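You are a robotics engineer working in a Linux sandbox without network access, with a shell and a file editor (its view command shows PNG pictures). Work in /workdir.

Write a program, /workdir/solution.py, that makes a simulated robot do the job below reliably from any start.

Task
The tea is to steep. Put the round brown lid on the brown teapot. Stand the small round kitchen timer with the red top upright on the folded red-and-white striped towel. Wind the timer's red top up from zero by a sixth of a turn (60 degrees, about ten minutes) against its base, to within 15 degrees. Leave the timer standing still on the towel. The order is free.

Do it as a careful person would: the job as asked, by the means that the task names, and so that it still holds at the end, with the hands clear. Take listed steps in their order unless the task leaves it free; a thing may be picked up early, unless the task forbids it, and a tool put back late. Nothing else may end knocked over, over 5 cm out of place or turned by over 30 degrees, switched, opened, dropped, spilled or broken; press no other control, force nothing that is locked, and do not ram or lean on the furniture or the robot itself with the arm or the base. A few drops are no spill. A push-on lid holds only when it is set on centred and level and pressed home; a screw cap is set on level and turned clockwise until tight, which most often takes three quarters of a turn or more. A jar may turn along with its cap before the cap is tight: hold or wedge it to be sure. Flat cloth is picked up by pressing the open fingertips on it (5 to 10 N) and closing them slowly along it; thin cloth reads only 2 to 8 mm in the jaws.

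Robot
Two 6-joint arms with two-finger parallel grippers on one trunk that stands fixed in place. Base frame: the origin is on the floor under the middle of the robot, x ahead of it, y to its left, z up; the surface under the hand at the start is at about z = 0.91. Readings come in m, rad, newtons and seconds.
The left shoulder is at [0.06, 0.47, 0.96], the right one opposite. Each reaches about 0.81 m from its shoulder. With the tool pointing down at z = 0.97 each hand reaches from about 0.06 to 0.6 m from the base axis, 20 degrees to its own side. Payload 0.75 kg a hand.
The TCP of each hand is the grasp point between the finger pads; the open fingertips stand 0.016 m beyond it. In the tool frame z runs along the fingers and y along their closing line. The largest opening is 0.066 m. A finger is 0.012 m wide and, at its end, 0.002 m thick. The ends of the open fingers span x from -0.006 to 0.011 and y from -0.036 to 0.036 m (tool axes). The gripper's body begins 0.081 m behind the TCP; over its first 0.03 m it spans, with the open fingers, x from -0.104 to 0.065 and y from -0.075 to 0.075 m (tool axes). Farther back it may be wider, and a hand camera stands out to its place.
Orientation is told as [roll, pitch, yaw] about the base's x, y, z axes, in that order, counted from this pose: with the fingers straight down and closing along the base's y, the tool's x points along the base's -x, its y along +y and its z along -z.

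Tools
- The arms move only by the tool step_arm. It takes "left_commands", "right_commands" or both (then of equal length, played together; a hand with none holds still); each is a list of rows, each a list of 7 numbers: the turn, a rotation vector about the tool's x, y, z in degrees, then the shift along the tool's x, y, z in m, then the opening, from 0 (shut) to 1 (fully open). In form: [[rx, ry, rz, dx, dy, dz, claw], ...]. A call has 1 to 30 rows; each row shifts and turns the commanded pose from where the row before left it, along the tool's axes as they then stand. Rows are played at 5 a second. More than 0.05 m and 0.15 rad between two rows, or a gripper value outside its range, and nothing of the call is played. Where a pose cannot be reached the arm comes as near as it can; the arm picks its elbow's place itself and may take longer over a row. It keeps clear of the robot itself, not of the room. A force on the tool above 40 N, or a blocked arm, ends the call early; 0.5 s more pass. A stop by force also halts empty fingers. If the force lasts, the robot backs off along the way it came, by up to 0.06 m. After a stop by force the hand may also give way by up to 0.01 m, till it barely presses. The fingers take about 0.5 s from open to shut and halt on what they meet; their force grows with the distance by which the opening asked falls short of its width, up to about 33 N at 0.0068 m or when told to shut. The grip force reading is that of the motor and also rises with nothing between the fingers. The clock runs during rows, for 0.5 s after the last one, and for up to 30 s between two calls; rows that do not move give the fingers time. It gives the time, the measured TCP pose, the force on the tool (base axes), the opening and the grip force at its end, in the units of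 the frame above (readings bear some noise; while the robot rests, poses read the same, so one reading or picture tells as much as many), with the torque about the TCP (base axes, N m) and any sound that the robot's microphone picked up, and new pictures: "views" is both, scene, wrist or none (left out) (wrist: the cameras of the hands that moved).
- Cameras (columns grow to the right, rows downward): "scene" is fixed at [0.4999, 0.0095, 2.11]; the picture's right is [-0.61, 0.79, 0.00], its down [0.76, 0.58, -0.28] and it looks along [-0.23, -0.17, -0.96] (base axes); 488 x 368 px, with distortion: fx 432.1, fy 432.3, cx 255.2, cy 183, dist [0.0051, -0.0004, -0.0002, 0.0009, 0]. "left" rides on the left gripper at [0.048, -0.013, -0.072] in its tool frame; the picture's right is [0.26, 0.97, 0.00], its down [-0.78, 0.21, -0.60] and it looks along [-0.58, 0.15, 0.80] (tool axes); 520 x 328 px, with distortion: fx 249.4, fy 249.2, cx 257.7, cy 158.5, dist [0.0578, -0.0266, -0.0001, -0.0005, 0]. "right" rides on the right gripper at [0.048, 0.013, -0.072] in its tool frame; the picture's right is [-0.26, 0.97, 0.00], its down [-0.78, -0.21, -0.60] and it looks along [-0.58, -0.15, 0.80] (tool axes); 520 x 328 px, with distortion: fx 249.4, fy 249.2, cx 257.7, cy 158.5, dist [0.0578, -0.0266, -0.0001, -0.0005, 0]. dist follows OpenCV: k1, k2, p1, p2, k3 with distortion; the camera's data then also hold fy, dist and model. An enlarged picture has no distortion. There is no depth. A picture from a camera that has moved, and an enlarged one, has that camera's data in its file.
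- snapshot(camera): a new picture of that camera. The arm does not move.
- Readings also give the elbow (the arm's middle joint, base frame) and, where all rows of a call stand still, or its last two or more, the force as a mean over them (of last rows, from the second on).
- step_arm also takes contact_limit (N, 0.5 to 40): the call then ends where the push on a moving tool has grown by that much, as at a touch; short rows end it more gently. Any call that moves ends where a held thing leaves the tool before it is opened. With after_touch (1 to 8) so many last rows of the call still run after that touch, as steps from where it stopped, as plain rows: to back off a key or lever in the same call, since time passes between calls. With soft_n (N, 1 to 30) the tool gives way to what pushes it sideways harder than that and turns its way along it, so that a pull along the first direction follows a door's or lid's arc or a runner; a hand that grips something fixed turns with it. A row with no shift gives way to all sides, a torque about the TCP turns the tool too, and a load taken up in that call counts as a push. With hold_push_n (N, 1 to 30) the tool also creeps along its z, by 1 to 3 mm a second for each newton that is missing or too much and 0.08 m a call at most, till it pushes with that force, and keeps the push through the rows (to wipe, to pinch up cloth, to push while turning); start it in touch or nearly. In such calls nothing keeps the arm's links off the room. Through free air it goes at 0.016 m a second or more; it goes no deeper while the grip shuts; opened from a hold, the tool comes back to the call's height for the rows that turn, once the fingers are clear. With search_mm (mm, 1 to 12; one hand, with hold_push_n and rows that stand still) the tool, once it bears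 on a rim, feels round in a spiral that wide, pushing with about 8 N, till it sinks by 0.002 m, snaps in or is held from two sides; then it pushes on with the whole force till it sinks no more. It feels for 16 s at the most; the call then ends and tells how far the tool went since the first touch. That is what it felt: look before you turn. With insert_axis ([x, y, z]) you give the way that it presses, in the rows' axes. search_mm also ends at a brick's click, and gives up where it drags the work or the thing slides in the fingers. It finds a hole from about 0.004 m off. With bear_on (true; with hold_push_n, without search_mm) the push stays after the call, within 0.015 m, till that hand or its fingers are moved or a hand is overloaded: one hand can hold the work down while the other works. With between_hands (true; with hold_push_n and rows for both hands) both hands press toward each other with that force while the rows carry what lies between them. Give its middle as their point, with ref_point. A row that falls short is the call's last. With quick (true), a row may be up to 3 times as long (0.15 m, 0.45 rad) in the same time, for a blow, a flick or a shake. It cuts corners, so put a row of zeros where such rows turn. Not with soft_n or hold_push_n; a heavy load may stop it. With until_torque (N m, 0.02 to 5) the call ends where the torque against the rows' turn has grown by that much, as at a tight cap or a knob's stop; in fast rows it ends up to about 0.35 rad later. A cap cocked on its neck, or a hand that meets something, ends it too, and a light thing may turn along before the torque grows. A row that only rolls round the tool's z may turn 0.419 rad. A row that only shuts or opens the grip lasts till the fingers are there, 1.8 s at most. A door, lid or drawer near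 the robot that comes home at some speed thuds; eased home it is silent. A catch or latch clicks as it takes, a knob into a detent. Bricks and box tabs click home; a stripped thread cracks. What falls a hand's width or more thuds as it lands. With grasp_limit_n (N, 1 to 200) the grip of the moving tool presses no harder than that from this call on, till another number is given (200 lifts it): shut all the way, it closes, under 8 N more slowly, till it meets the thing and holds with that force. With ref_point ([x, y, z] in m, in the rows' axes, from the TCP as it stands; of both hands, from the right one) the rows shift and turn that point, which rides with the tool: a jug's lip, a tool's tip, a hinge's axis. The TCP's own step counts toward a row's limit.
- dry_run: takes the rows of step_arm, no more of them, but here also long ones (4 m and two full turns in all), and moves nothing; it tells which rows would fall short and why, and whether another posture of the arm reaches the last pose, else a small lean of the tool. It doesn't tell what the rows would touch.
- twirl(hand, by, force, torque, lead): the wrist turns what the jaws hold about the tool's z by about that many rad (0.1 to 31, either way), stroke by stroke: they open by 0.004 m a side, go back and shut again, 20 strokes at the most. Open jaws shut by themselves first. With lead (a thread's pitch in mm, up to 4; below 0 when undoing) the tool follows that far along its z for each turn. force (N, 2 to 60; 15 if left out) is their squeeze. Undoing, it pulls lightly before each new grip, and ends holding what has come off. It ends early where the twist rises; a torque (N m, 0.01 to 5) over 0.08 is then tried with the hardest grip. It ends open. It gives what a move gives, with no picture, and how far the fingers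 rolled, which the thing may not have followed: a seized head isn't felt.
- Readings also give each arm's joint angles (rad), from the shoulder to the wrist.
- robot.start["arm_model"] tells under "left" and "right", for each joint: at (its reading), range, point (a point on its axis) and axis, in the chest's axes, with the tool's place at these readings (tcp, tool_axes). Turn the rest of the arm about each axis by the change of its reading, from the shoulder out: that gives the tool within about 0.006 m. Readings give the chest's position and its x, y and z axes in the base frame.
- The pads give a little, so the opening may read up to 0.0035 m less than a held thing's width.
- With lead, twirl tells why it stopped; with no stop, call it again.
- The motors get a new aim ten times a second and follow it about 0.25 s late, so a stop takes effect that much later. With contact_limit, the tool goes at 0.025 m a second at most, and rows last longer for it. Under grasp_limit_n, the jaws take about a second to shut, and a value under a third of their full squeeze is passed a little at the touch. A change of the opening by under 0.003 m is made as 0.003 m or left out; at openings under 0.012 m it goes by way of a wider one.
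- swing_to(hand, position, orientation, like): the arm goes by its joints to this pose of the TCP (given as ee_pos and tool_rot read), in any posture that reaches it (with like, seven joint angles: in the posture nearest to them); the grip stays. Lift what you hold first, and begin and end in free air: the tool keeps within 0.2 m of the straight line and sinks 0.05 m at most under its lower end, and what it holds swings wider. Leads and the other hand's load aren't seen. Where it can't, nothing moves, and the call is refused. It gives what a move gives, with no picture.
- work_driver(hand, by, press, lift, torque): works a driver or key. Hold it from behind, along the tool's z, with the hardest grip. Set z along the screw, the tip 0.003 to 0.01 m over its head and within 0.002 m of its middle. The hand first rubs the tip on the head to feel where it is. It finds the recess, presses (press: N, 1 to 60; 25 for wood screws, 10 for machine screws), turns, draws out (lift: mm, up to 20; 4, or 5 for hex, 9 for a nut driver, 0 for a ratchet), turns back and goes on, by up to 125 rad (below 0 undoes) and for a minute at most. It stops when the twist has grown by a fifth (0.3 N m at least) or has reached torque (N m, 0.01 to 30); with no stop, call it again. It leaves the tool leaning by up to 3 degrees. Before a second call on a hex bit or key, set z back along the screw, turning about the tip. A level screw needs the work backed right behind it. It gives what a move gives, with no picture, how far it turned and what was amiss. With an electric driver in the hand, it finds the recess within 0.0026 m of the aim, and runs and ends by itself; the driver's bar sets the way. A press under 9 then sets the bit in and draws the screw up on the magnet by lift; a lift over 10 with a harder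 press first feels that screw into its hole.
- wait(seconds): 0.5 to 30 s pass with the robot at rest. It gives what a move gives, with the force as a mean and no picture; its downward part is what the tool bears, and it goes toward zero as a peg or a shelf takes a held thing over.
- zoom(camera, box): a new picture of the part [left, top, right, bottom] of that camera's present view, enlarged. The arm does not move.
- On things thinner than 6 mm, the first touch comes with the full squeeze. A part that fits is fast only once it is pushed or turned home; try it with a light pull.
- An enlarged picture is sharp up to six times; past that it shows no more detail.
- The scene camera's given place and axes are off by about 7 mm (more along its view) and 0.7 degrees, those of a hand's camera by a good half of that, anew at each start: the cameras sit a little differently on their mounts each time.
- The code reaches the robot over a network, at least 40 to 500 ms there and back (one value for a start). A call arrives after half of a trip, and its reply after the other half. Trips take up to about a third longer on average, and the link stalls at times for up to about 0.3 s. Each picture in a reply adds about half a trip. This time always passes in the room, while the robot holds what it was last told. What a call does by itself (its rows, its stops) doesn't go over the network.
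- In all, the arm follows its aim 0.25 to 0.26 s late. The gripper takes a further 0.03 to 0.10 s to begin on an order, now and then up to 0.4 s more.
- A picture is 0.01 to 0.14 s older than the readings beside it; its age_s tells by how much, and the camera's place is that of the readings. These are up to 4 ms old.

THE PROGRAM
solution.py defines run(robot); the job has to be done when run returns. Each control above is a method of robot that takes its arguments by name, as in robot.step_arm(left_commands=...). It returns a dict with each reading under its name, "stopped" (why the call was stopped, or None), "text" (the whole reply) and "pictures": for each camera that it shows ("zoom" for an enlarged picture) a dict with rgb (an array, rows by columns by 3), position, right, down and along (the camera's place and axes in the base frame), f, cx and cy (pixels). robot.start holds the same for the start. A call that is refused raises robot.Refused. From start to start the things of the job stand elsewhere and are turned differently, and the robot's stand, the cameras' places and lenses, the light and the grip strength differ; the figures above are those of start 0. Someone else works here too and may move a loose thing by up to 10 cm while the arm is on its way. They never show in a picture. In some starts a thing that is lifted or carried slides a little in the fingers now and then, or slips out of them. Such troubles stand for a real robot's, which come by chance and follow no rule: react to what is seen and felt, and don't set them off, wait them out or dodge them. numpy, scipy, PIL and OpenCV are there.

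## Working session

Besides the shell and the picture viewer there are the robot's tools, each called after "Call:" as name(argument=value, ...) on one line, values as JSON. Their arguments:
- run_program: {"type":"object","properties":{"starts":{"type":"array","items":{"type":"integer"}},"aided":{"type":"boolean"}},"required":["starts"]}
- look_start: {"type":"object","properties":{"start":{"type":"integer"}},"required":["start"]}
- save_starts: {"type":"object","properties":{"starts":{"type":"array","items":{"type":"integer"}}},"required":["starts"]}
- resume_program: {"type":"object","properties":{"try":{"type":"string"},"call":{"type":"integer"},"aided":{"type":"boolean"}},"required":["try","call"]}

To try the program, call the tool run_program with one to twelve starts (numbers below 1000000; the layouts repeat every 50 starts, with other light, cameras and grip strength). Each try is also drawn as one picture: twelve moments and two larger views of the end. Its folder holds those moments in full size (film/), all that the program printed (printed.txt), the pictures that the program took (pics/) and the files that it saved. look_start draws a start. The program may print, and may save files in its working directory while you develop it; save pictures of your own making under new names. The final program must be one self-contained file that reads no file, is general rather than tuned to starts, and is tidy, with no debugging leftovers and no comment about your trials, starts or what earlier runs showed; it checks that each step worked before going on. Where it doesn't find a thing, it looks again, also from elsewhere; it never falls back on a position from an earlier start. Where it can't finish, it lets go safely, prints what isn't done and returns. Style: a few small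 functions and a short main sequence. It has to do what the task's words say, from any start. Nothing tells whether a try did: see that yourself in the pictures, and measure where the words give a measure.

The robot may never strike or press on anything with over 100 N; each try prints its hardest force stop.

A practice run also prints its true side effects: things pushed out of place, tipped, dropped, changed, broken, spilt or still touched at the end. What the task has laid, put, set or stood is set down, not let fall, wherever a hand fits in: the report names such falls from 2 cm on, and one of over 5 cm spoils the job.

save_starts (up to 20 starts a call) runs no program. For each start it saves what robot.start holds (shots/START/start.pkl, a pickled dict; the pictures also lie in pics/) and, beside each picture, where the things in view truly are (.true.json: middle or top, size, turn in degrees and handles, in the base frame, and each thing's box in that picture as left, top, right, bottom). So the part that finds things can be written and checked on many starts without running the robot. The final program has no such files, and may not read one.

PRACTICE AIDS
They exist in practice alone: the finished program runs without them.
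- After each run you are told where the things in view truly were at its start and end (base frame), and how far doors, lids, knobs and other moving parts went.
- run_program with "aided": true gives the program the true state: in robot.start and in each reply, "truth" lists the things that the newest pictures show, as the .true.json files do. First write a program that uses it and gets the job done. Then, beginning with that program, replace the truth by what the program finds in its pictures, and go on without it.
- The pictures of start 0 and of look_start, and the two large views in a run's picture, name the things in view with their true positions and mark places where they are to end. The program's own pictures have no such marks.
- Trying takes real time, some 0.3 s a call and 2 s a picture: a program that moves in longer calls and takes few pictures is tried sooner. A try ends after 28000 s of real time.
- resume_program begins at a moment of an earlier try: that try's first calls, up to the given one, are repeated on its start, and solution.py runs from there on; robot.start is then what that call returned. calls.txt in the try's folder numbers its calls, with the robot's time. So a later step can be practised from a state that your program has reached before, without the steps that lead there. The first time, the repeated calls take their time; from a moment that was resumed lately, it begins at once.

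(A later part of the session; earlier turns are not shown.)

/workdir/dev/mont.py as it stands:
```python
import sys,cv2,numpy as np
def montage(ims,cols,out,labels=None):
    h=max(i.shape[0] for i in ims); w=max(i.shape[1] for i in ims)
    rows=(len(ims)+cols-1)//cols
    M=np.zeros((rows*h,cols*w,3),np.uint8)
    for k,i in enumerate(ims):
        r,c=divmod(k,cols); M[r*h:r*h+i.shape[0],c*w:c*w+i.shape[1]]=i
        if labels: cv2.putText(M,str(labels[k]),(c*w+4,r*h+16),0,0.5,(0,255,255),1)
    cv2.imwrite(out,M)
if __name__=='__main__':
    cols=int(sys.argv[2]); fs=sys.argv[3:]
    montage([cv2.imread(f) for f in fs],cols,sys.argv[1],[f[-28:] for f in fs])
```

View /workdir/dev/m1.png

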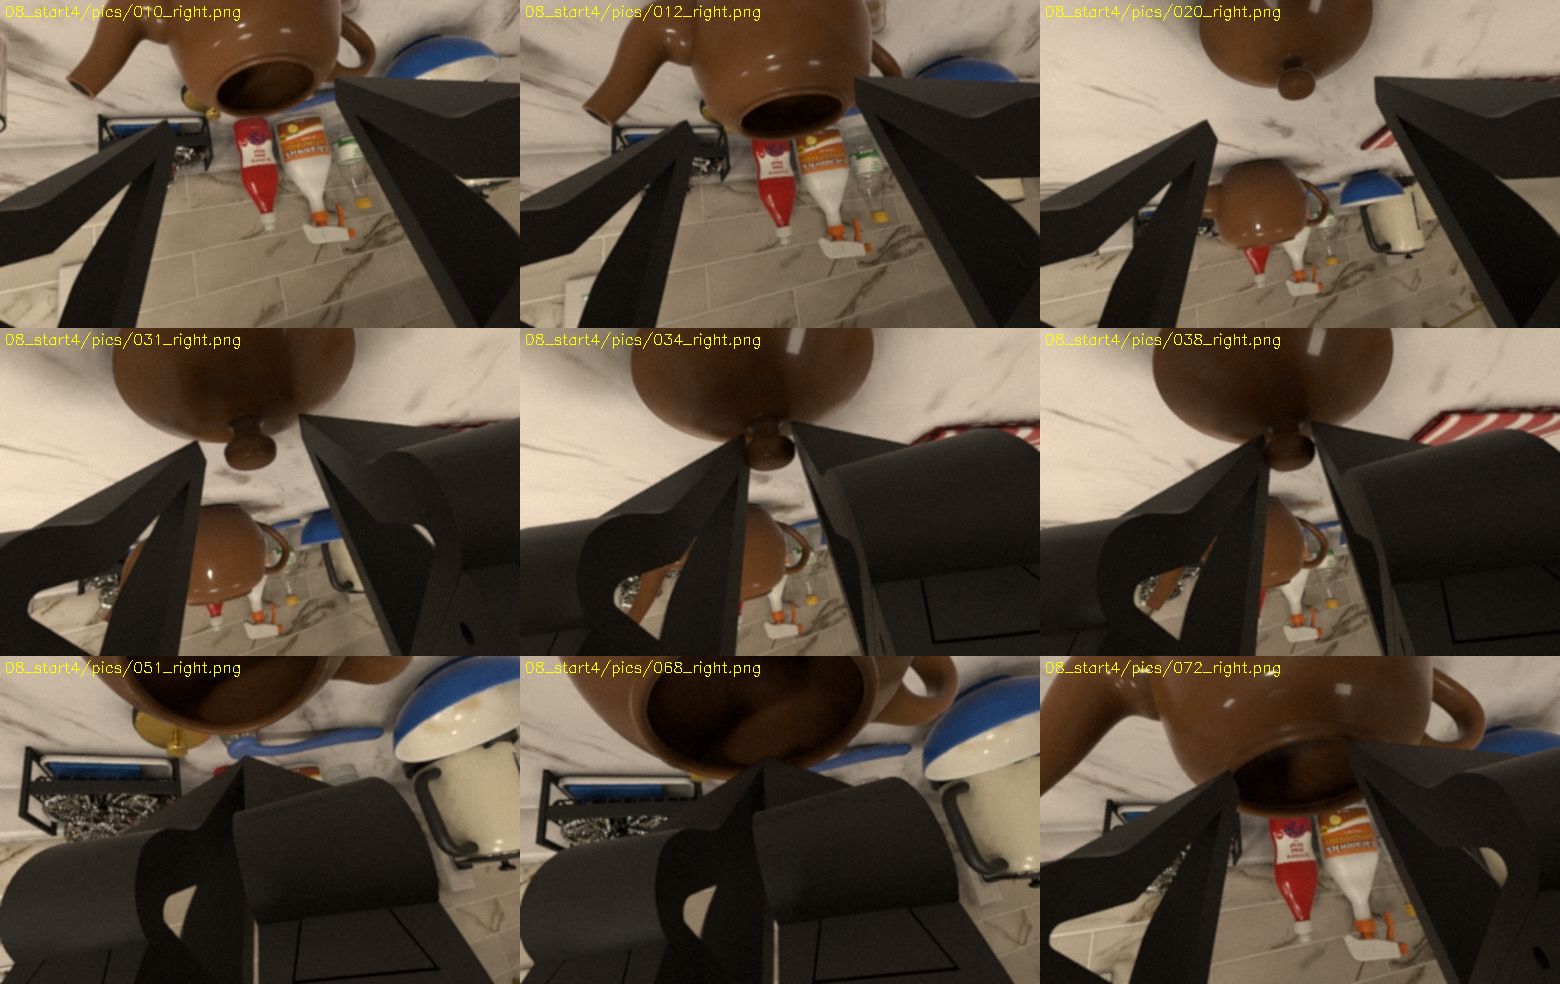

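View /workdir/runs/008_start4/film.png

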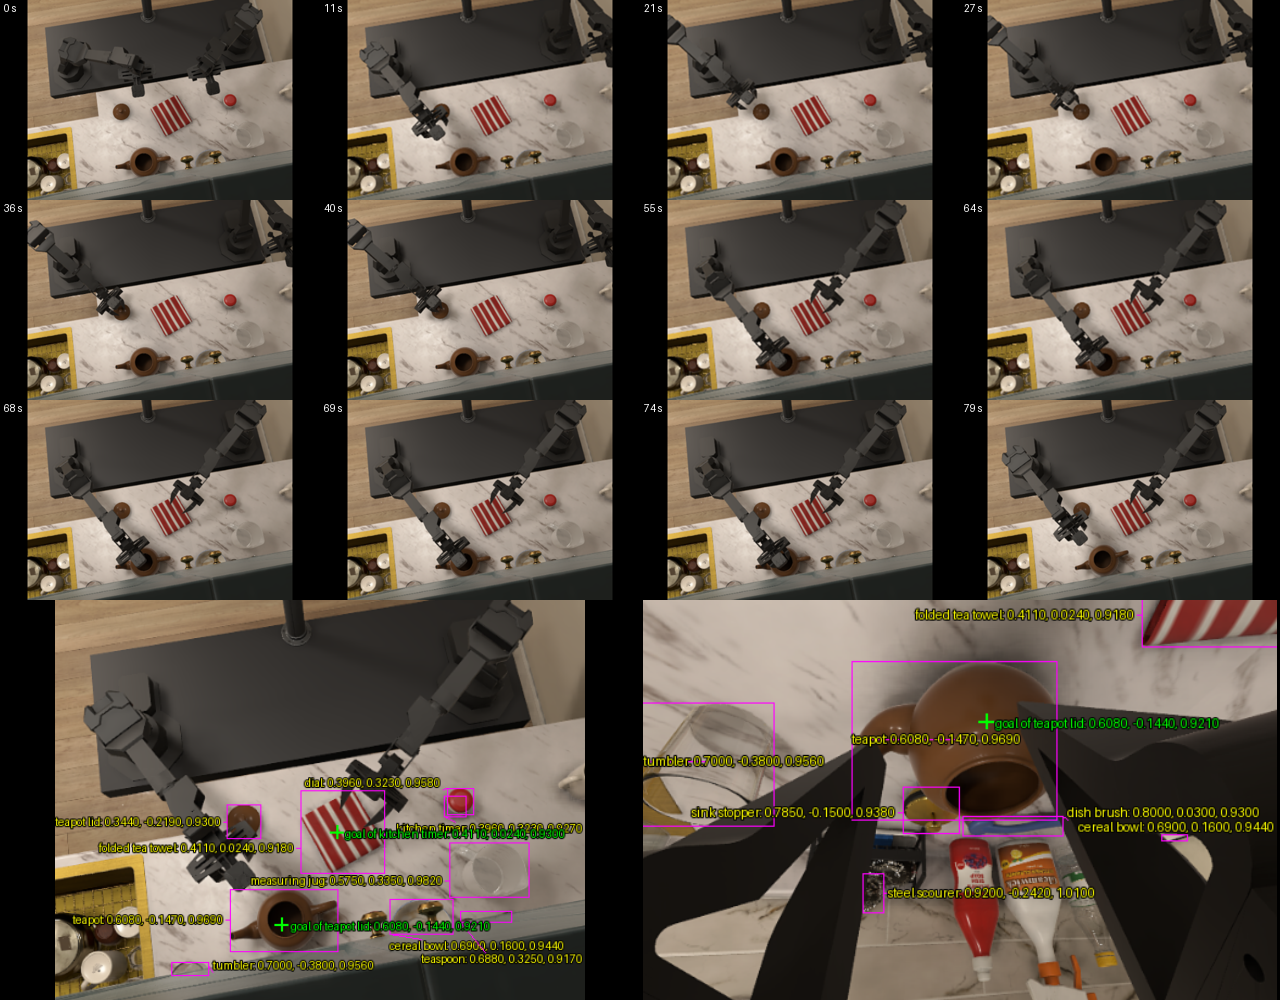

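```bash
cd /workdir; cat dev/prof.py; cat dev/gt.py; cat dev/t_scene.py; cat dev/x2.py; cat runs/007_start14/out.txt | cut -c1-220 | head -60
```

```text
import sys; sys.path.insert(0,'dev')
from fitarm import *
from mont import montage
from scipy.ndimage import map_coordinates
CAL={3:dict(left=[0.07,0.28,-0.23,0.39,0.14,3.46,-6.5,0.8,6.5],right=[-1.47,0.38,-0.47,3.62,1.08,-1.07,-3.9,-4.2,5.4]),
     14:dict(left=[-1.42,-1.18,0.53,5.32,-2.15,0.39,-2.1,-2.6,5.7],right=[-0.02,-0.35,0.53,0.38,-2.29,2.89,-0.6,3.4,4.3])}
def views(tag,name):
    out=[]
    for s in (3,14):
        st,log=pickle.load(open(f'runs/004_start{s}/log.pkl','rb'))
        for o in log:
            if o['tag']!=tag: continue
            side=o['side']; c=np.array(CAL[s][side]); m=st['arm_model'][side]; q=np.array(o['arm'][side+'_joint angles'])
            p0,R0=fk(m,q); q[[0,1,3,4,5,6]]+=np.radians(c[:6]); p1,R1=fk(m,q); D=R1@R0.T
            pic=dict(o['pictures'][side]); pic['position']=p1+D@(pic['position']-p0)+R1@c[6:]/1000
            pic['right'],pic['down'],pic['along']=(D@axes(pic)).T
            t=thing(o,name); out.append(dict(pic=pic,foot=np.r_[t['centre'][:2],0.91]+([0,0.004*np.sin(np.radians(t['yaw'])),0] if name=='teapot' else 0),s=s))
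    return out
PHI=np.linspace(0,2*np.pi,240,endpoint=False); DIRS=np.c_[np.cos(PHI[::3]),np.sin(PHI[::3])]
def ringpts(r): r=np.array(r); return np.stack([np.outer(r[:,0],np.cos(PHI)),np.outer(r[:,0],np.sin(PHI)),np.outer(r[:,1],np.ones_like(PHI))],-1).reshape(-1,3)
def place(v,x,P): return v['foot']+x[:3]+Rot.from_rotvec([x[3],x[4],0]).apply(P)
def edges(pic,uv,n,reach,kind):
    im=cv2.GaussianBlur(pic['rgb'].astype(np.float32),(0,0),0.7)
    w=np.median(im[im.min(2)>110],0); im=im*200/w
    s=np.arange(-reach-2,reach+2.01,0.5); P=uv[:,None]+s[None,:,None]*n[:,None]
    v=np.stack([map_coordinates(im[...,c],[P[...,1],P[...,0]],order=1,cval=np.nan) for c in range(3)],-1)
    I,O=v[:,:-8],v[:,8:]
    red=lambda c:(c[...,0]>1.7*c[...,1])&(c[...,0]>30); brown=lambda c:(c[...,0]>1.5*c[...,2])&(c[...,0]>25)&(c[...,1]>1.1*c[...,2])
    ch=dict(red=1,brown=2,mouth=0)[kind]
    g=v[:,5:-3,ch]-v[:,3:-5,ch]
    gate=dict(red=red(I)&~red(O),brown=brown(I)&~brown(O),mouth=brown(O)&(I[...,0]<0.7*O[...,0]))[kind]
    g=np.nan_to_num(g); k=(g*gate)[:,1:-1].argmax(1)+1; i=np.arange(len(k))
    a,b,c=g[i,k-1],g[i,k],g[i,k+1]
    d=s[k+4]+0.5*np.clip(0.5*(a-c)/np.minimum(a-2*b+c,-1e-6),-1,1)
    return uv+d[:,None]*n,(b>6)&gate[i,k]
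def calib(V,parts,m,free,reaches,pri=0.003,sp=0.002,sa=0.008):
    X=np.zeros((len(V),5)); m0=m.copy()
    for reach in reaches:
        for v,x in zip(V,X):
            v['parts']=[]
            for kind,rings in parts(m):
                uv=project(v['pic'],place(v,x,ringpts(rings))); idx=(uv@DIRS.T).argmax(0)
                e,ok=edges(v['pic'],uv[idx],DIRS,reach,kind); v['parts'].append((idx[ok],e[ok],DIRS[ok]))
        def res(v,m,x): return np.concatenate([((project(v['pic'],place(v,x,ringpts(r)[idx]))-e)*n).sum(1) for (k,r),(idx,e,n) in zip(parts(m),v['parts'])])
        fs=max(0.4,reach/4); nf=len(m)
        def f(z):
            mm=z[:nf] if reach<=free else m; X=z[nf:].reshape(-1,5); r=np.concatenate([res(v,mm,x) for v,x in zip(V,X)])
            return np.r_[np.sign(r)*np.sqrt(np.log1p((r/fs)**2)),(X/[sp,sp,sp/2,sa,sa]).ravel(),(z[:nf]-m0)/pri]
        s=least_squares(f,np.r_[m,X.ravel()],x_scale=1e-3,max_nfev=6); X=s.x[nf:].reshape(-1,5)
        if reach<=free: m=s.x[:nf]
    print((m*1000).round(1))
    ims=[]
    for v,x in zip(V,X):
        r=res(v,m,x); print(v['s'],(x[:3]*1000).round(1),np.degrees(x[3:]).round(2),len(r),np.median(np.abs(r)).round(2))
        im=v['pic']['rgb'][...,::-1].copy()
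        for (k,rr),(idx,e,n) in zip(parts(m),v['parts']):
            uv=project(v['pic'],place(v,x,ringpts(rr)))
            for u,w in uv[(uv@DIRS.T).argmax(0)]: cv2.circle(im,(int(u+.5),int(w+.5)),1,(0,255,0),-1)
        ims.append(im)
    montage(ims[:12],4,'dev/m1.png'); return m
if __name__=='__main__':
  w=sys.argv[1]
  if w=='timer':
    calib(views('timer','dial'),lambda m:[('red',[[0.031,m[0]],[m[1],m[2]],[m[3],m[4]],[m[5],m[6]]])],np.array([0.049,0.0305,0.054,0.028,0.057,0.0185,0.061]),6,[20,10,6,4,3,3,2,2])
  if w=='lid':
    calib(views('lid','teapot lid'),lambda m:[('brown',[[0.043,m[0]],[m[1],m[2]],[0.035,m[3]],[0.025,m[4]],[0.015,m[5]],[0.008,m[6]]]),('brown',[[m[7],m[8]],[m[9],m[10]],[m[11],0.04]])],np.array([0.009,0.042,0.011,0.015,0.019,0.022,0.0235,0.0095,0.034,0.008,0.038,0.004]),6,[20,10,6,4,3,3,2,2])
  if w=='pot':
    Z=np.array([0.012,0.025,0.04,0.055,0.07,0.085,0.1])
    calib(views('pot','teapot'),lambda m:[('brown',np.c_[m[:7],Z]),('brown',[[m[7],m[8]],[m[9],0.119]]),('mouth',[[m[10],m[11]]])],np.array([0.052,0.062,0.068,0.07,0.068,0.063,0.053,0.044,0.116,0.041,0.036,0.117]),6,[20,10,6,4,3,3,2,2])
import sys; sys.path.insert(0,'dev')
from lib0 import *
from scipy.optimize import least_squares
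RES=0.001; X0,Y0=0.1,-0.6; NX,NY=750,1300
gx,gy=np.meshgrid(X0+RES*np.arange(NX),Y0+RES*np.arange(NY),indexing='ij')
G=np.c_[gx.ravel(),gy.ravel(),np.full(gx.size,0.91)]
def axes(p): return np.array([p['right'],p['down'],p['along']]).T
def moved(p,x,about=None):
    q=dict(p); R=Rot.from_rotvec(x[:3]).as_matrix(); A=R@axes(p)
    c=p['position'] if about is None else about
    q['position']=c+R@(p['position']-c)+x[3:6]; q['right'],q['down'],q['along']=A.T; return q
def ortho(p):
    uv=project(p,G).astype(np.float32); c=(G-p['position'])@axes(p)
    ok=(c[:,2]>0.02)&(np.abs(c[:,0])<1.2*c[:,2])&(np.abs(c[:,1])<0.8*c[:,2])&(np.linalg.norm(c,axis=1)<(p['position'][2]-0.91)*2.6)
    uv[~ok]=-10
    im=p['rgb'].astype(np.float32); g=im.mean(2); sat=(im.max(2)-im.min(2))/(im.max(2)+1)
    m=((g>70)&(sat<np.median(sat[g>100])+0.22)).astype(np.uint8); m=cv2.erode(m,np.ones((7,7),np.uint8))
    o=cv2.remap(np.log(g+1),uv[:,0].reshape(NX,NY),uv[:,1].reshape(NX,NY),cv2.INTER_LINEAR)
    m=cv2.remap(m,uv[:,0].reshape(NX,NY),uv[:,1].reshape(NX,NY),cv2.INTER_NEAREST).astype(np.float32)
    m=cv2.erode(m,np.ones((3,3)))
    b=lambda s: cv2.GaussianBlur(o*m,(0,0),s)/(cv2.GaussianBlur(m,(0,0),s)+1e-6)
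    return (b(1.0)-b(4))*m,m
def block(things,shape=(NX,NY)):
    m=np.ones(shape,np.float32)
    for t in things:
        if 'size' in t:
            r=max(t['size'][:2])/2+0.02 if 'towel' not in t['name'] else 0.115
            m[np.hypot(gx-t['centre'][0],gy-t['centre'][1])<r]=0
    return m
def align(p,ref,refm):
    q=p
    for rng in [25,8,3,3]:
        o,m=ortho(q); A=[];B=[]; h=14
        for i in range(45,NX-45,10):
            for j in range(45,NY-45,10):
                if m[i-h:i+h+1,j-h:j+h+1].mean()<0.98 or refm[i-h:i+h+1,j-h:j+h+1].mean()<0.9: continue
                t=o[i-h:i+h+1,j-h:j+h+1]
                if t.std()<0.005: continue
                r=cv2.matchTemplate(ref[i-h-rng:i+h+rng+1,j-h-rng:j+h+rng+1],t,cv2.TM_CCOEFF_NORMED)
                a,b=np.unravel_index(r.argmax(),r.shape)
                if r[a,b]<0.65 or not(0<a<2*rng and 0<b<2*rng): continue
                da=0.5*(r[a-1,b]-r[a+1,b])/(r[a-1,b]-2*r[a,b]+r[a+1,b]); db=0.5*(r[a,b-1]-r[a,b+1])/(r[a,b-1]-2*r[a,b]+r[a,b+1])
                A.append([gx[i,j],gy[i,j],0.91]); B.append([gx[i,j]+(a+da-rng)*RES,gy[i,j]+(b+db-rng)*RES,0.91])
        if len(A)<10: return None,0,0
        A=np.array(A);B=np.array(B); uv=project(q,A)
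        f=lambda x:(project(moved(q,x),B)-uv).ravel()
        s=least_squares(f,np.zeros(6),loss='cauchy',f_scale=3 if rng>10 else 0.7); q=moved(q,s.x)
    e=np.linalg.norm(s.fun.reshape(-1,2),axis=1)
    return q,len(A),np.median(e)
def reference(sc,things,corr=None):
    acc=np.zeros((NX,NY),np.float32); w=acc.copy()
    for z in sc['zooms']:
        o,m=ortho(z if corr is None else moved(z,corr)); acc+=o; w+=m
    bm=block(things)
    return acc/np.maximum(w,1)*bm,(w>0)*bm
if __name__=='__main__':
    st,log=pickle.load(open(sys.argv[1]+'/log.pkl','rb'))
    ref,refm=reference(log[0],log[0]['truth'])
    for o in log[1:]:
        side=o['side']; p=o['pictures'][side]; q,n,e=align(p,ref,refm); o['gt']=q
        tcp=np.array(o['arm'][side+'_ee_pos']); R=rot(o['arm'][side+'_tool_rot'])
        if q is None: print(o['tag'],'none'); continue
        D=axes(q)@axes(p).T; rv=Rot.from_matrix(D).as_rotvec()
        t2=q['position']+D@(tcp-p['position'])
        print(f"{o['tag']:6}",np.round(np.degrees(rpy(o['cmd'][1]))),'rot base',np.degrees(rv).round(1),'tool',np.degrees(R.T@rv).round(1),'tcp err',((t2-tcp)*1000).round(1),n,round(e,2),(R.T@(p['position']-tcp)*1000).round(1))
    pickle.dump((st,log),open(sys.argv[1]+'/log_gt.pkl','wb'))
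import sys,pickle,json,time; sys.path.insert(0,'dev')
from p1_vision import *
from functools import partial
for s in range(40):
    st=pickle.load(open(f'shots/{s}/start.pkl','rb')); T={x['name']:x for x in json.load(open(f'shots/{s}/pics/000_scene.true.json'))['things']}
    v=View(st['pictures']['scene']); line=f'{s:2}'
    for sh,n in ((TIMER,'dial'),(LID,'teapot lid'),(POT,'teapot')):
        r=[]
        for p in discs(v,sh):
            P,q=fit(v,partial(round_outline,sh),frame(shift=p),0.005,0.005,4)
            r.append(f"{1000*norm(P[:2,3]-T[n]['centre'][:2]):.0f}:{q:.2f}")
        line+=f" | {' '.join(r):27}"
    print(line)

def look(h,shape,foot=0.0):
    v=h.view()
    if not h.sightings: say('fingers',h.find_fingers(v),twist(h.mount))
    best=max((fit(v,partial(round_outline,shape),frame(shift=p),0.08,0.02) for p in discs(v,shape,foot)),key=lambda r:r[1])
    P=h.learn(shape.name,best[0],foot)
    say('look',best[1],'raw',best[0][:3,3],np.degrees(best[0][:2,2]),'->',P[:3,3],np.degrees(P[:2,2]),'offs',np.degrees(h.offsets).round(2))
    return P[:3,3]
def dial(h,tag):
    o=h.robot.snapshot(camera='scene'); t=truth(o,'kitchen timer'); say('   ',tag,'dial',truth(o,'dial')['now'],t['centre'],'yaw',t['yaw'],'tilt',t['tilt'])
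def run(robot):
    L,R=Hand(robot,'left'),Hand(robot,'right')
    L.swing([0.25,0.5,1.16,0,0]); st(L); R.swing([0.25,-0.5,1.16,0,0]); st(R)
    v=View(robot.snapshot(camera='scene')['pictures']['scene'])
    T=next(discs(v,TIMER)); say(T)
    u=T-L.shoulder; u[2]=0; u/=norm(u)
    L.go(T-0.07*u+0.2*UP); st(L); T=look(L,TIMER)
    L.go(T-0.05*u+0.12*UP,lean=0.4); st(L); T=look(L,TIMER)
    L.go(T-0.02*u+0.12*UP,lean=0); st(L); T=look(L,TIMER)
    for i in range(2):
        L.go(T+0.005*u+0.087*UP,within=0.001); st(L); T=look(L,TIMER)
    for z in (0.075,0.064,0.054):
        L.go(T+0.005*u+z*UP,within=0.0015,speed=0.03); st(L)
    dial(L,'before'); L.grip(0); st(L,'shut'); dial(L,'shut')
    p=L.place[:3].copy()
    for d in (0.004,0.008,0.012,0.016):
        L.go(p-d*UP); st(L,f'press {d}'); dial(L,'press')
        L.go(L.place[:3],roll=L.place[4]+np.radians(30)); st(L); dial(L,'turn')
        L.go(L.place[:3],roll=L.place[4]+np.radians(30)); st(L); dial(L,'turn')
        L.go(L.place[:3],roll=L.place[4]-np.radians(50)); st(L); dial(L,'back')
    L.go(p); st(L); L.grip(1); dial(L,'open'); L.go(L.place[:3]+0.05*UP,speed=0.05); dial(L,'up')
           n=1 t=2.1 [0.25 0.5  1.16 0.   0.  ] miss(tool) [-5.2 -1.   2.9] [0.1 0.6 0.2] trim [0. 0. 0.] F [11.3, 0.4, 7.5] T [0.03, -0.26, 0.06] gap 0.0659
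           n=2 t=3.4 [ 0.25 -0.5   1.16  0.    0.  ] miss(tool) [-5.5  1.2  3.1] [ 0.1  1.  -0.4] trim [0. 0. 0.] F [10.9, -1.3, 8.1] T [0.0, -0.35, 0.01] gap 0.0659
[0.339 0.328 0.91 ]
           n=4 t=6.2 [0.2766 0.3597 1.11   0.     0.    ] miss(tool) [ 2.1  1.  -1.4] [-0.1  0.2 -0.3] trim [0. 0. 0.] F [-0.4, 0.9, 6.2] T [0.18, 0.35, -0.02] gap 0.0659
fingers 1.0 [-0.5371 -0.4173  1.2539  0.047  -0.0163 -0.0698]
look 1.0 raw [0.3554 0.3525 0.9091] [-0.5099 -5.6653] -> [0.3514 0.3133 0.9101] [ 0.0104 -0.2506] offs [ 0.    0.05  0.11  5.14 -2.13 -0.02]
           n=6 t=9.6 [0.3069 0.336  1.0301 0.4    0.    ] miss(tool) [1.3 0.6 5.4] [-0.2  2.  -0.1] trim [0. 0. 0.] F [11.1, -3.7, 4.2] T [0.11, 0.24, 0.01] gap 0.0659
look 1.0 raw [0.351  0.3152 0.9095] [ 1.0549 -0.5976] -> [0.3526 0.3152 0.91  ] [ 0.8436 -0.1989] offs [-0.   -0.05  0.23  5.   -2.51  1.02]
           n=8 t=13.0 [0.3348 0.3243 1.03   0.     0.    ] miss(tool) [ 3.  -1.5  2.8] [0.  0.3 0.2] trim [0. 0. 0.] F [-10.5, 3.7, -5.7] T [-0.15, -0.22, -0.07] gap 0.0659
look 0.95 raw [0.3545 0.3137 0.9107] [-0.3318  0.0344] -> [0.3545 0.3135 0.9104] [-0.2302  0.0199] offs [-0.    0.09  0.13  5.03 -2.45  1.04]
           n=15 t=21.2 [0.359  0.3112 0.9974 0.     0.    ] miss(tool) [-0.5  0.6  0.3] [-0.1  0.1 -0. ] trim [-2.3  1.3 -5.8] F [-5.9, 3.9, -5.2] T [-0.28, -0.28, -0.06] gap 0.0659
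look 1.0 raw [0.4048 0.2838 0.9106] [ 0.6738 -0.4263] -> [0.4062 0.2839 0.9103] [ 0.5075 -0.3315] offs [-0.1   0.14  0.15  5.04 -2.72  1.11]
           n=23 t=30.5 [0.4107 0.2816 0.9973 0.     0.    ] miss(tool) [-0.8 -0.7  3.9] [-0.1  0.3 -0.1] trim [  1.1   0.3 -11.3] F [11.1, -6.2, -2.4] T [-0.08, -0.34, -0.04] gap 0.0659
look 0.9625 raw [0.408  0.2824 0.9093] [-1.4027 -0.3131] -> [0.4068 0.2822 0.9097] [-1.1761 -0.2587] offs [-0.1   0.12  0.12  5.19 -2.48  0.98]
           n=25 t=33.5 [0.4113 0.2799 0.9847 0.     0.    ] miss(tool) [ 0.5 -0.1 -0.5] [ 0.1 -0.4 -0.1] trim [  1.1   0.3 -11.3] F [12.8, -7.2, 3.6] T [0.14, 0.33, 0.04] gap 0.0659
           n=30 t=39.2 [0.4113 0.2799 0.9737 0.     0.    ] miss(tool) [-0.4 -0.5 -0.7] [-0.   0.1  0. ] trim [-2.6  1.1 -3.5] F [-8.6, 2.9, 0.7] T [0.19, 0.34, 0.08] gap 0.0659
           n=32 t=41.6 [0.4113 0.2799 0.9637 0.     0.    ] miss(tool) [-0.  -0.5  1.3] [-0.  -0.1  0. ] trim [-0.8  1.5 -0.8] F [3.9, -3.2, 6.3] T [0.13, 0.36, 0.04] gap 0.0659
    before dial 0.0 [0.403, 0.296, 0.927] yaw -146.0 tilt 0
shut       n=34 t=43.9 [0.4113 0.2799 0.9637 0.     0.    ] miss(tool) [0.6 0.3 1.9] [-0.  0.  0.] trim [-0.8  1.5 -0.8] F [-3.9, 0.5, 2.7] T [0.05, -0.21, 0.0] gap 0.0604
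    shut dial 0.0 [0.403, 0.296, 0.927] yaw -146.0 tilt 0
press 0.004 n=36 t=45.6 [0.4113 0.2799 0.9597 0.     0.    ] miss(tool) [ 0.4  0.3 -2.1] [-0. -0.  0.] trim [-0.8  1.5 -0.8] F [4.5, -3.9, 14.0] T [0.39, 0.58, 0.08] gap 0.0604
    press dial 0.3 [0.403, 0.296, 0.927] yaw -145.0 tilt 0
           n=38 t=48.3 [0.4113 0.2799 0.9597 0.     0.5236] miss(tool) [-1.6 -1.7 -1.8] [ 0.3 -0.5 -0.2] trim [-0.8  1.5 -0.8] F [0.5, -2.6, 14.6] T [0.34, 0.31, 0.1] gap 0.0604
    turn dial 32.5 [0.405, 0.296, 0.927] yaw -143.0 tilt 0
           n=40 t=51.1 [0.4113 0.2799 0.9597 0.     1.0472] miss(tool) [-2.3 -1.7 -1.8] [ 0.3 -0.6 -0.4] trim [-0.8  1.5 -0.8] F [-4.9, 1.0, 9.5] T [-0.26, 0.09, 0.13] gap 0.0604
    turn dial 62.4 [0.406, 0.296, 0.927] yaw -143.0 tilt 0
           n=42 t=54.6 [0.4113 0.2799 0.9597 0.     0.1745] miss(tool) [-2.1  0.7 -2.1] [-0.  -0.8  0.4] trim [-0.8  1.5 -0.8] F [3.6, -1.9, 12.0] T [0.03, 0.48, 0.02] gap 0.0604
    back dial 13.3 [0.406, 0.296, 0.927] yaw -143.0 tilt 0
press 0.008 n=44 t=56.3 [0.4113 0.2799 0.9557 0.     0.1745] miss(tool) [-2.4  0.8 -6.6] [-0.1 -1.   0.3] trim [-0.8  1.5 -0.8] F [8.4, -4.9, 21.0] T [0.06, 0.76, 0.03] gap 0.0604
    press dial 13.2 [0.406, 0.296, 0.927] yaw -143.0 tilt 0
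           n=46 t=59.0 [0.4113 0.2799 0.9557 0.     0.6981] miss(tool) [-2.8 -0.3 -6.1] [ 0.  -1.2 -0.3] trim [-0.8  1.5 -0.8] F [-3.1, 0.0, 14.7] T [-0.38, 0.23, 0.08] gap 0.0604
    turn dial 41.3 [0.407, 0.296, 0.927] yaw -144.0 tilt 0
           n=48 t=61.8 [0.4113 0.2799 0.9557 0.     1.2217] miss(tool) [-3.4 -0.4 -6.3] [-0.3 -1.2 -0.5] trim [-0.8  1.5 -0.8] F [-3.5, -0.4, 16.1] T [-0.31, 0.37, 0.1] gap 0.0604
    turn dial 68.8 [0.408, 0.295, 0.927] yaw -147.0 tilt 1
           n=50 t=65.3 [0.4113 0.2799 0.9557 0.     0.3491] miss(tool) [-2.6  0.9 -6.3] [-0.3 -1.3  0.5] trim [-0.8  1.5 -0.8] F [3.7, -2.0, 15.8] T [-0.16, 0.61, 0.06] gap 0.0604
    back dial 22.2 [0.408, 0.296, 0.927] yaw -144.0 tilt 0
press 0.012 n=52 t=67.0 [0.4113 0.2799 0.9517 0.     0.3491] miss(tool) [ -2.9   1.  -10.4] [-0.3 -1.4  0.3] trim [-0.8  1.5 -0.8] F [7.1, -5.5, 24.6] T [-0.1, 0.92, 0.09] gap 0.0604
    press dial 22.0 [0.408, 0.296, 0.927] yaw -144.0 tilt 0
           n=54 t=69.8 [0.4113 0.2799 0.9517 0.     0.8727] miss(tool) [ -3.7   0.7 -10.7] [-0.6 -1.7 -0.7] trim [-0.8  1.5 -0.8] F [1.8, -2.7, 22.7] T [-0.32, 0.67, 0.13] gap 0.0604
    turn dial 49.0 [0.408, 0.295, 0.927] yaw -146.0 tilt 1
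           n=56 t=72.4 [0.4113 0.2799 0.9517 0.     1.3963] miss(tool) [ -3.9   0.6 -10.1] [-0.9 -1.3 -0.6] trim [-0.8  1.5 -0.8] F [-1.3, -1.7, 22.4] T [-0.21, 0.64, 0.21] gap 0.0604
    turn dial 76.5 [0.409, 0.294, 0.927] yaw -149.0 tilt 1
           n=58 t=76.0 [0.4113 0.2799 0.9517 0.     0.5236] miss(tool) [ -3.4   1.7 -10.1] [-0.7 -1.7  0.5] trim [-0.8  1.5 -0.8] F [2.5, -0.6, 16.8] T [-0.12, 0.61, 0.08] gap 0.0604
    back dial 30.1 [0.409, 0.296, 0.927] yaw -146.0 tilt 0
press 0.016 n=60 t=77.7 [0.4113 0.2799 0.9477 0.     0.5236] miss(tool) [ -4.1   2.1 -14.1] [-0.8 -1.9  0.1] trim [-0.8  1.5 -0.8] F [8.0, -4.4, 28.2] T [-0.17, 1.03, 0.07] gap 0.0604
    press dial 29.9 [0.409, 0.296, 0.927] yaw -146.0 tilt 0
           n=62 t=80.3 [0.4113 0.2799 0.9477 0.     1.0472] miss(tool) [ -3.8   1.9 -13.5] [-1.1 -1.7 -0.6] trim [-0.8  1.5 -0.8] F [3.2, -3.1, 26.6] T [-0.32, 0.68, 0.14] gap 0.0604
    turn dial 57.0 [0.41, 0.295, 0.927] yaw -148.0 tilt 0
           n=64 t=83.0 [0.4113 0.2799 0.9477 0.     1.5708] miss(tool) [ -2.7   2.4 -13.2] [-1.5 -0.9 -0.7] trim [-0.8  1.5 -0.8] F [-4.0, 0.7, 24.1] T [-0.34, 0.28, 0.18] gap 0.0606
    turn dial 86.1 [0.411, 0.294, 0.927] yaw -149.0 tilt 0
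           n=66 t=86.5 [0.4113 0.2799 0.9477 0.     0.6981] miss(tool) [ -4.5   2.9 -13.3] [-1.3 -2.   0.9] trim [-0.8  1.5 -0.8] F [-0.1, -1.1, 17.7] T [0.2, 0.29, 0.06] gap 0.0606
    back dial 37.0 [0.411, 0.295, 0.927] yaw -149.0 tilt 0
           n=68 t=88.2 [0.4113 0.2799 0.9637 0.     0.6981] miss(tool) [ 0.1 -0.6  2. ] [ 0.  -0.3  0.3] trim [-0.8  1.5 -0.8] F [-11.4, 5.4, 0.0] T [-0.27, -0.38, -0.02] gap 0.0606
    open dial 35.6 [0.405, 0.299, 0.927] yaw -150.0 tilt 0
    up dial 35.4 [0.405, 0.299, 0.927] yaw -150.0 tilt 0
```

```bash
cd /workdir; python - <<'E'
import json
d=json.load(open('shots/4/pics/000_scene.true.json'))
for t in (d if isinstance(d,list) else d.get('things',d)):
    if any(k in t['name'] for k in ('teapot','timer','dial','towel')): print(t)
E
ls runs/004_start3/pics/*.png | wc -l; ls runs/004_start14/pics/*.png | wc -l
```

```text
{'name': 'teapot lid', 'centre': [0.35, -0.222, 0.93], 'size': [0.086, 0.086, 0.04], 'yaw': -136.0, 'tilt': 0, 'foot_top_z': [0.91, 0.95], 'handles': [[0.35, -0.222, 0.946]], 'box': [157, 191, 188, 221]}
{'name': 'teapot', 'centre': [0.62, -0.144, 0.969], 'size': [0.253, 0.14, 0.119], 'yaw': 90.0, 'tilt': 0, 'foot_top_z': [0.91, 1.029], 'handles': [[0.62, -0.023, 0.978]], 'box': [161, 271, 264, 326]}
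{'name': 'kitchen timer', 'centre': [0.396, 0.323, 0.927], 'size': [0.062, 0.062, 0.034], 'yaw': -174.0, 'tilt': 0, 'foot_top_z': [0.91, 0.944], 'box': [358, 180, 378, 199]}
{'name': 'folded tea towel', 'centre': [0.411, 0.024, 0.918], 'size': [0.158, 0.164, 0.017], 'yaw': -71.0, 'tilt': 0, 'foot_top_z': [0.909, 0.927], 'box': [226, 175, 303, 251]}
{'name': 'dial', 'centre': [0.396, 0.323, 0.958], 'moves': 'turns', 'axis': [0.0, 0.0, -1.0], 'pivot': [0.396, 0.323, 0.949], 'now': 0.0, 'shut_open': [0.0, 355.0], 'box': [361, 173, 385, 197]}
64
64
```

```bash
cd /workdir; ls runs/003_start4/pics runs/005_start3/pics | head -80; ls runs/004_start3/pics/*.png | xargs -n1 basename | tr '\n' ' '
```

```text
runs/003_start4/pics:
000_left.json
000_left.png
000_right.json
000_right.png
000_scene.json
000_scene.png
002_left.json
002_left.png
003_zoom.json
003_zoom.png
005_left.json
005_left.png
006_zoom.json
006_zoom.png
013_left.json
013_left.png
014_zoom.json
014_zoom.png
016_right.json
016_right.png
017_zoom.json
017_zoom.png
020_right.json
020_right.png
021_zoom.json
021_zoom.png
023_right.json
023_right.png
024_zoom.json
024_zoom.png
025_scene.json
025_scene.png
026_zoom.json
026_zoom.png

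runs/005_start3/pics:
000_left.json
000_left.png
000_right.json
000_right.png
000_scene.json
000_scene.png
000_left.png 000_right.png 000_scene.png 004_scene.png 005_zoom.png 006_zoom.png 007_zoom.png 008_zoom.png 009_zoom.png 010_zoom.png 012_left.png 013_zoom.png 016_left.png 017_zoom.png 019_left.png 020_zoom.png 022_left.png 023_zoom.png 026_left.png 027_zoom.png 029_left.png 030_zoom.png 033_left.png 034_zoom.png 036_left.png 037_zoom.png 040_left.png 041_zoom.png 043_left.png 044_zoom.png 047_left.png 048_zoom.png 050_left.png 051_zoom.png 055_left.png 057_left.png 059_left.png 062_left.png 066_right.png 067_zoom.png 069_right.png 070_zoom.png 072_right.png 074_zoom.png 076_right.png 077_zoom.png 079_right.png 080_zoom.png 083_right.png 084_zoom.png 087_right.png 089_zoom.png 091_right.png 092_zoom.png 094_right.png 095_zoom.png 098_right.png 099_zoom.png 101_right.png 102_zoom.png 104_right.png 105_zoom.png 108_right.png 110_right.png 
```

```bash
cd /workdir; P=runs/003_start4/pics; Q=runs/004_start3/pics; python dev/mont.py dev/m1.png 3 $P/003_zoom.png $P/006_zoom.png $P/014_zoom.png $P/017_zoom.png $P/021_zoom.png $P/024_zoom.png; python - <<'E'
import cv2
m=cv2.imread('/workdir/dev/m1.png'); print(m.shape)
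E
cat $P/003_zoom.json | head -50 | tr -d ' \n'; grep -n zoom dev/x1.py runs/003_start4/solution.py | head
```

```text
(654, 1560, 3)
{"position":[0.2787,0.3086,1.1266],"right":[-0.2522,0.9677,0.0104],"down":[0.7861,0.1985,0.5854],"along":[0.5643,0.1557,-0.8107],"f":512.9,"cx":303.3,"cy":172.7,"age_s":0.026}runs/003_start4/solution.py:46:    def zoom(a,P,half):
runs/003_start4/solution.py:49:        z=robot.zoom(camera=a.side,box=[int(max(0,u-half*1.3)),int(max(0,v-half)),int(min(520,u+half*1.3)),int(min(328,v+half))]); log.append(z)
runs/003_start4/solution.py:50:        print({k:(v if k!='rgb' else v.shape) for k,v in z['pictures']['zoom'].items()})
runs/003_start4/solution.py:53:    zoom(L,T,80)
runs/003_start4/solution.py:54:    L.go(T+[-0.03,0,0.05],rot([0,0,0])); zoom(L,T,110)
runs/003_start4/solution.py:58:    L.go(T+[-0.06,0.06,0.02],rot([0,-0.7,-0.8])); zoom(L,T,110)
runs/003_start4/solution.py:59:    Rr.go(lid+[-0.07,0,0.09],rot([0,0,0])); zoom(Rr,lid,110)
runs/003_start4/solution.py:60:    Rr.go(pot+[-0.1,0,0.17],rot([0,0,0])); zoom(Rr,pot+[0,0,0.06],110)
runs/003_start4/solution.py:61:    Rr.go(pot+[-0.02,0,0.14],rot([0,0,0])); zoom(Rr,pot+[0,0,0.06],130)
runs/003_start4/solution.py:64:    z=robot.zoom(camera='scene',box=[int(u-40),int(v-30),int(u+40),int(v+30)]); log.append(z)
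```

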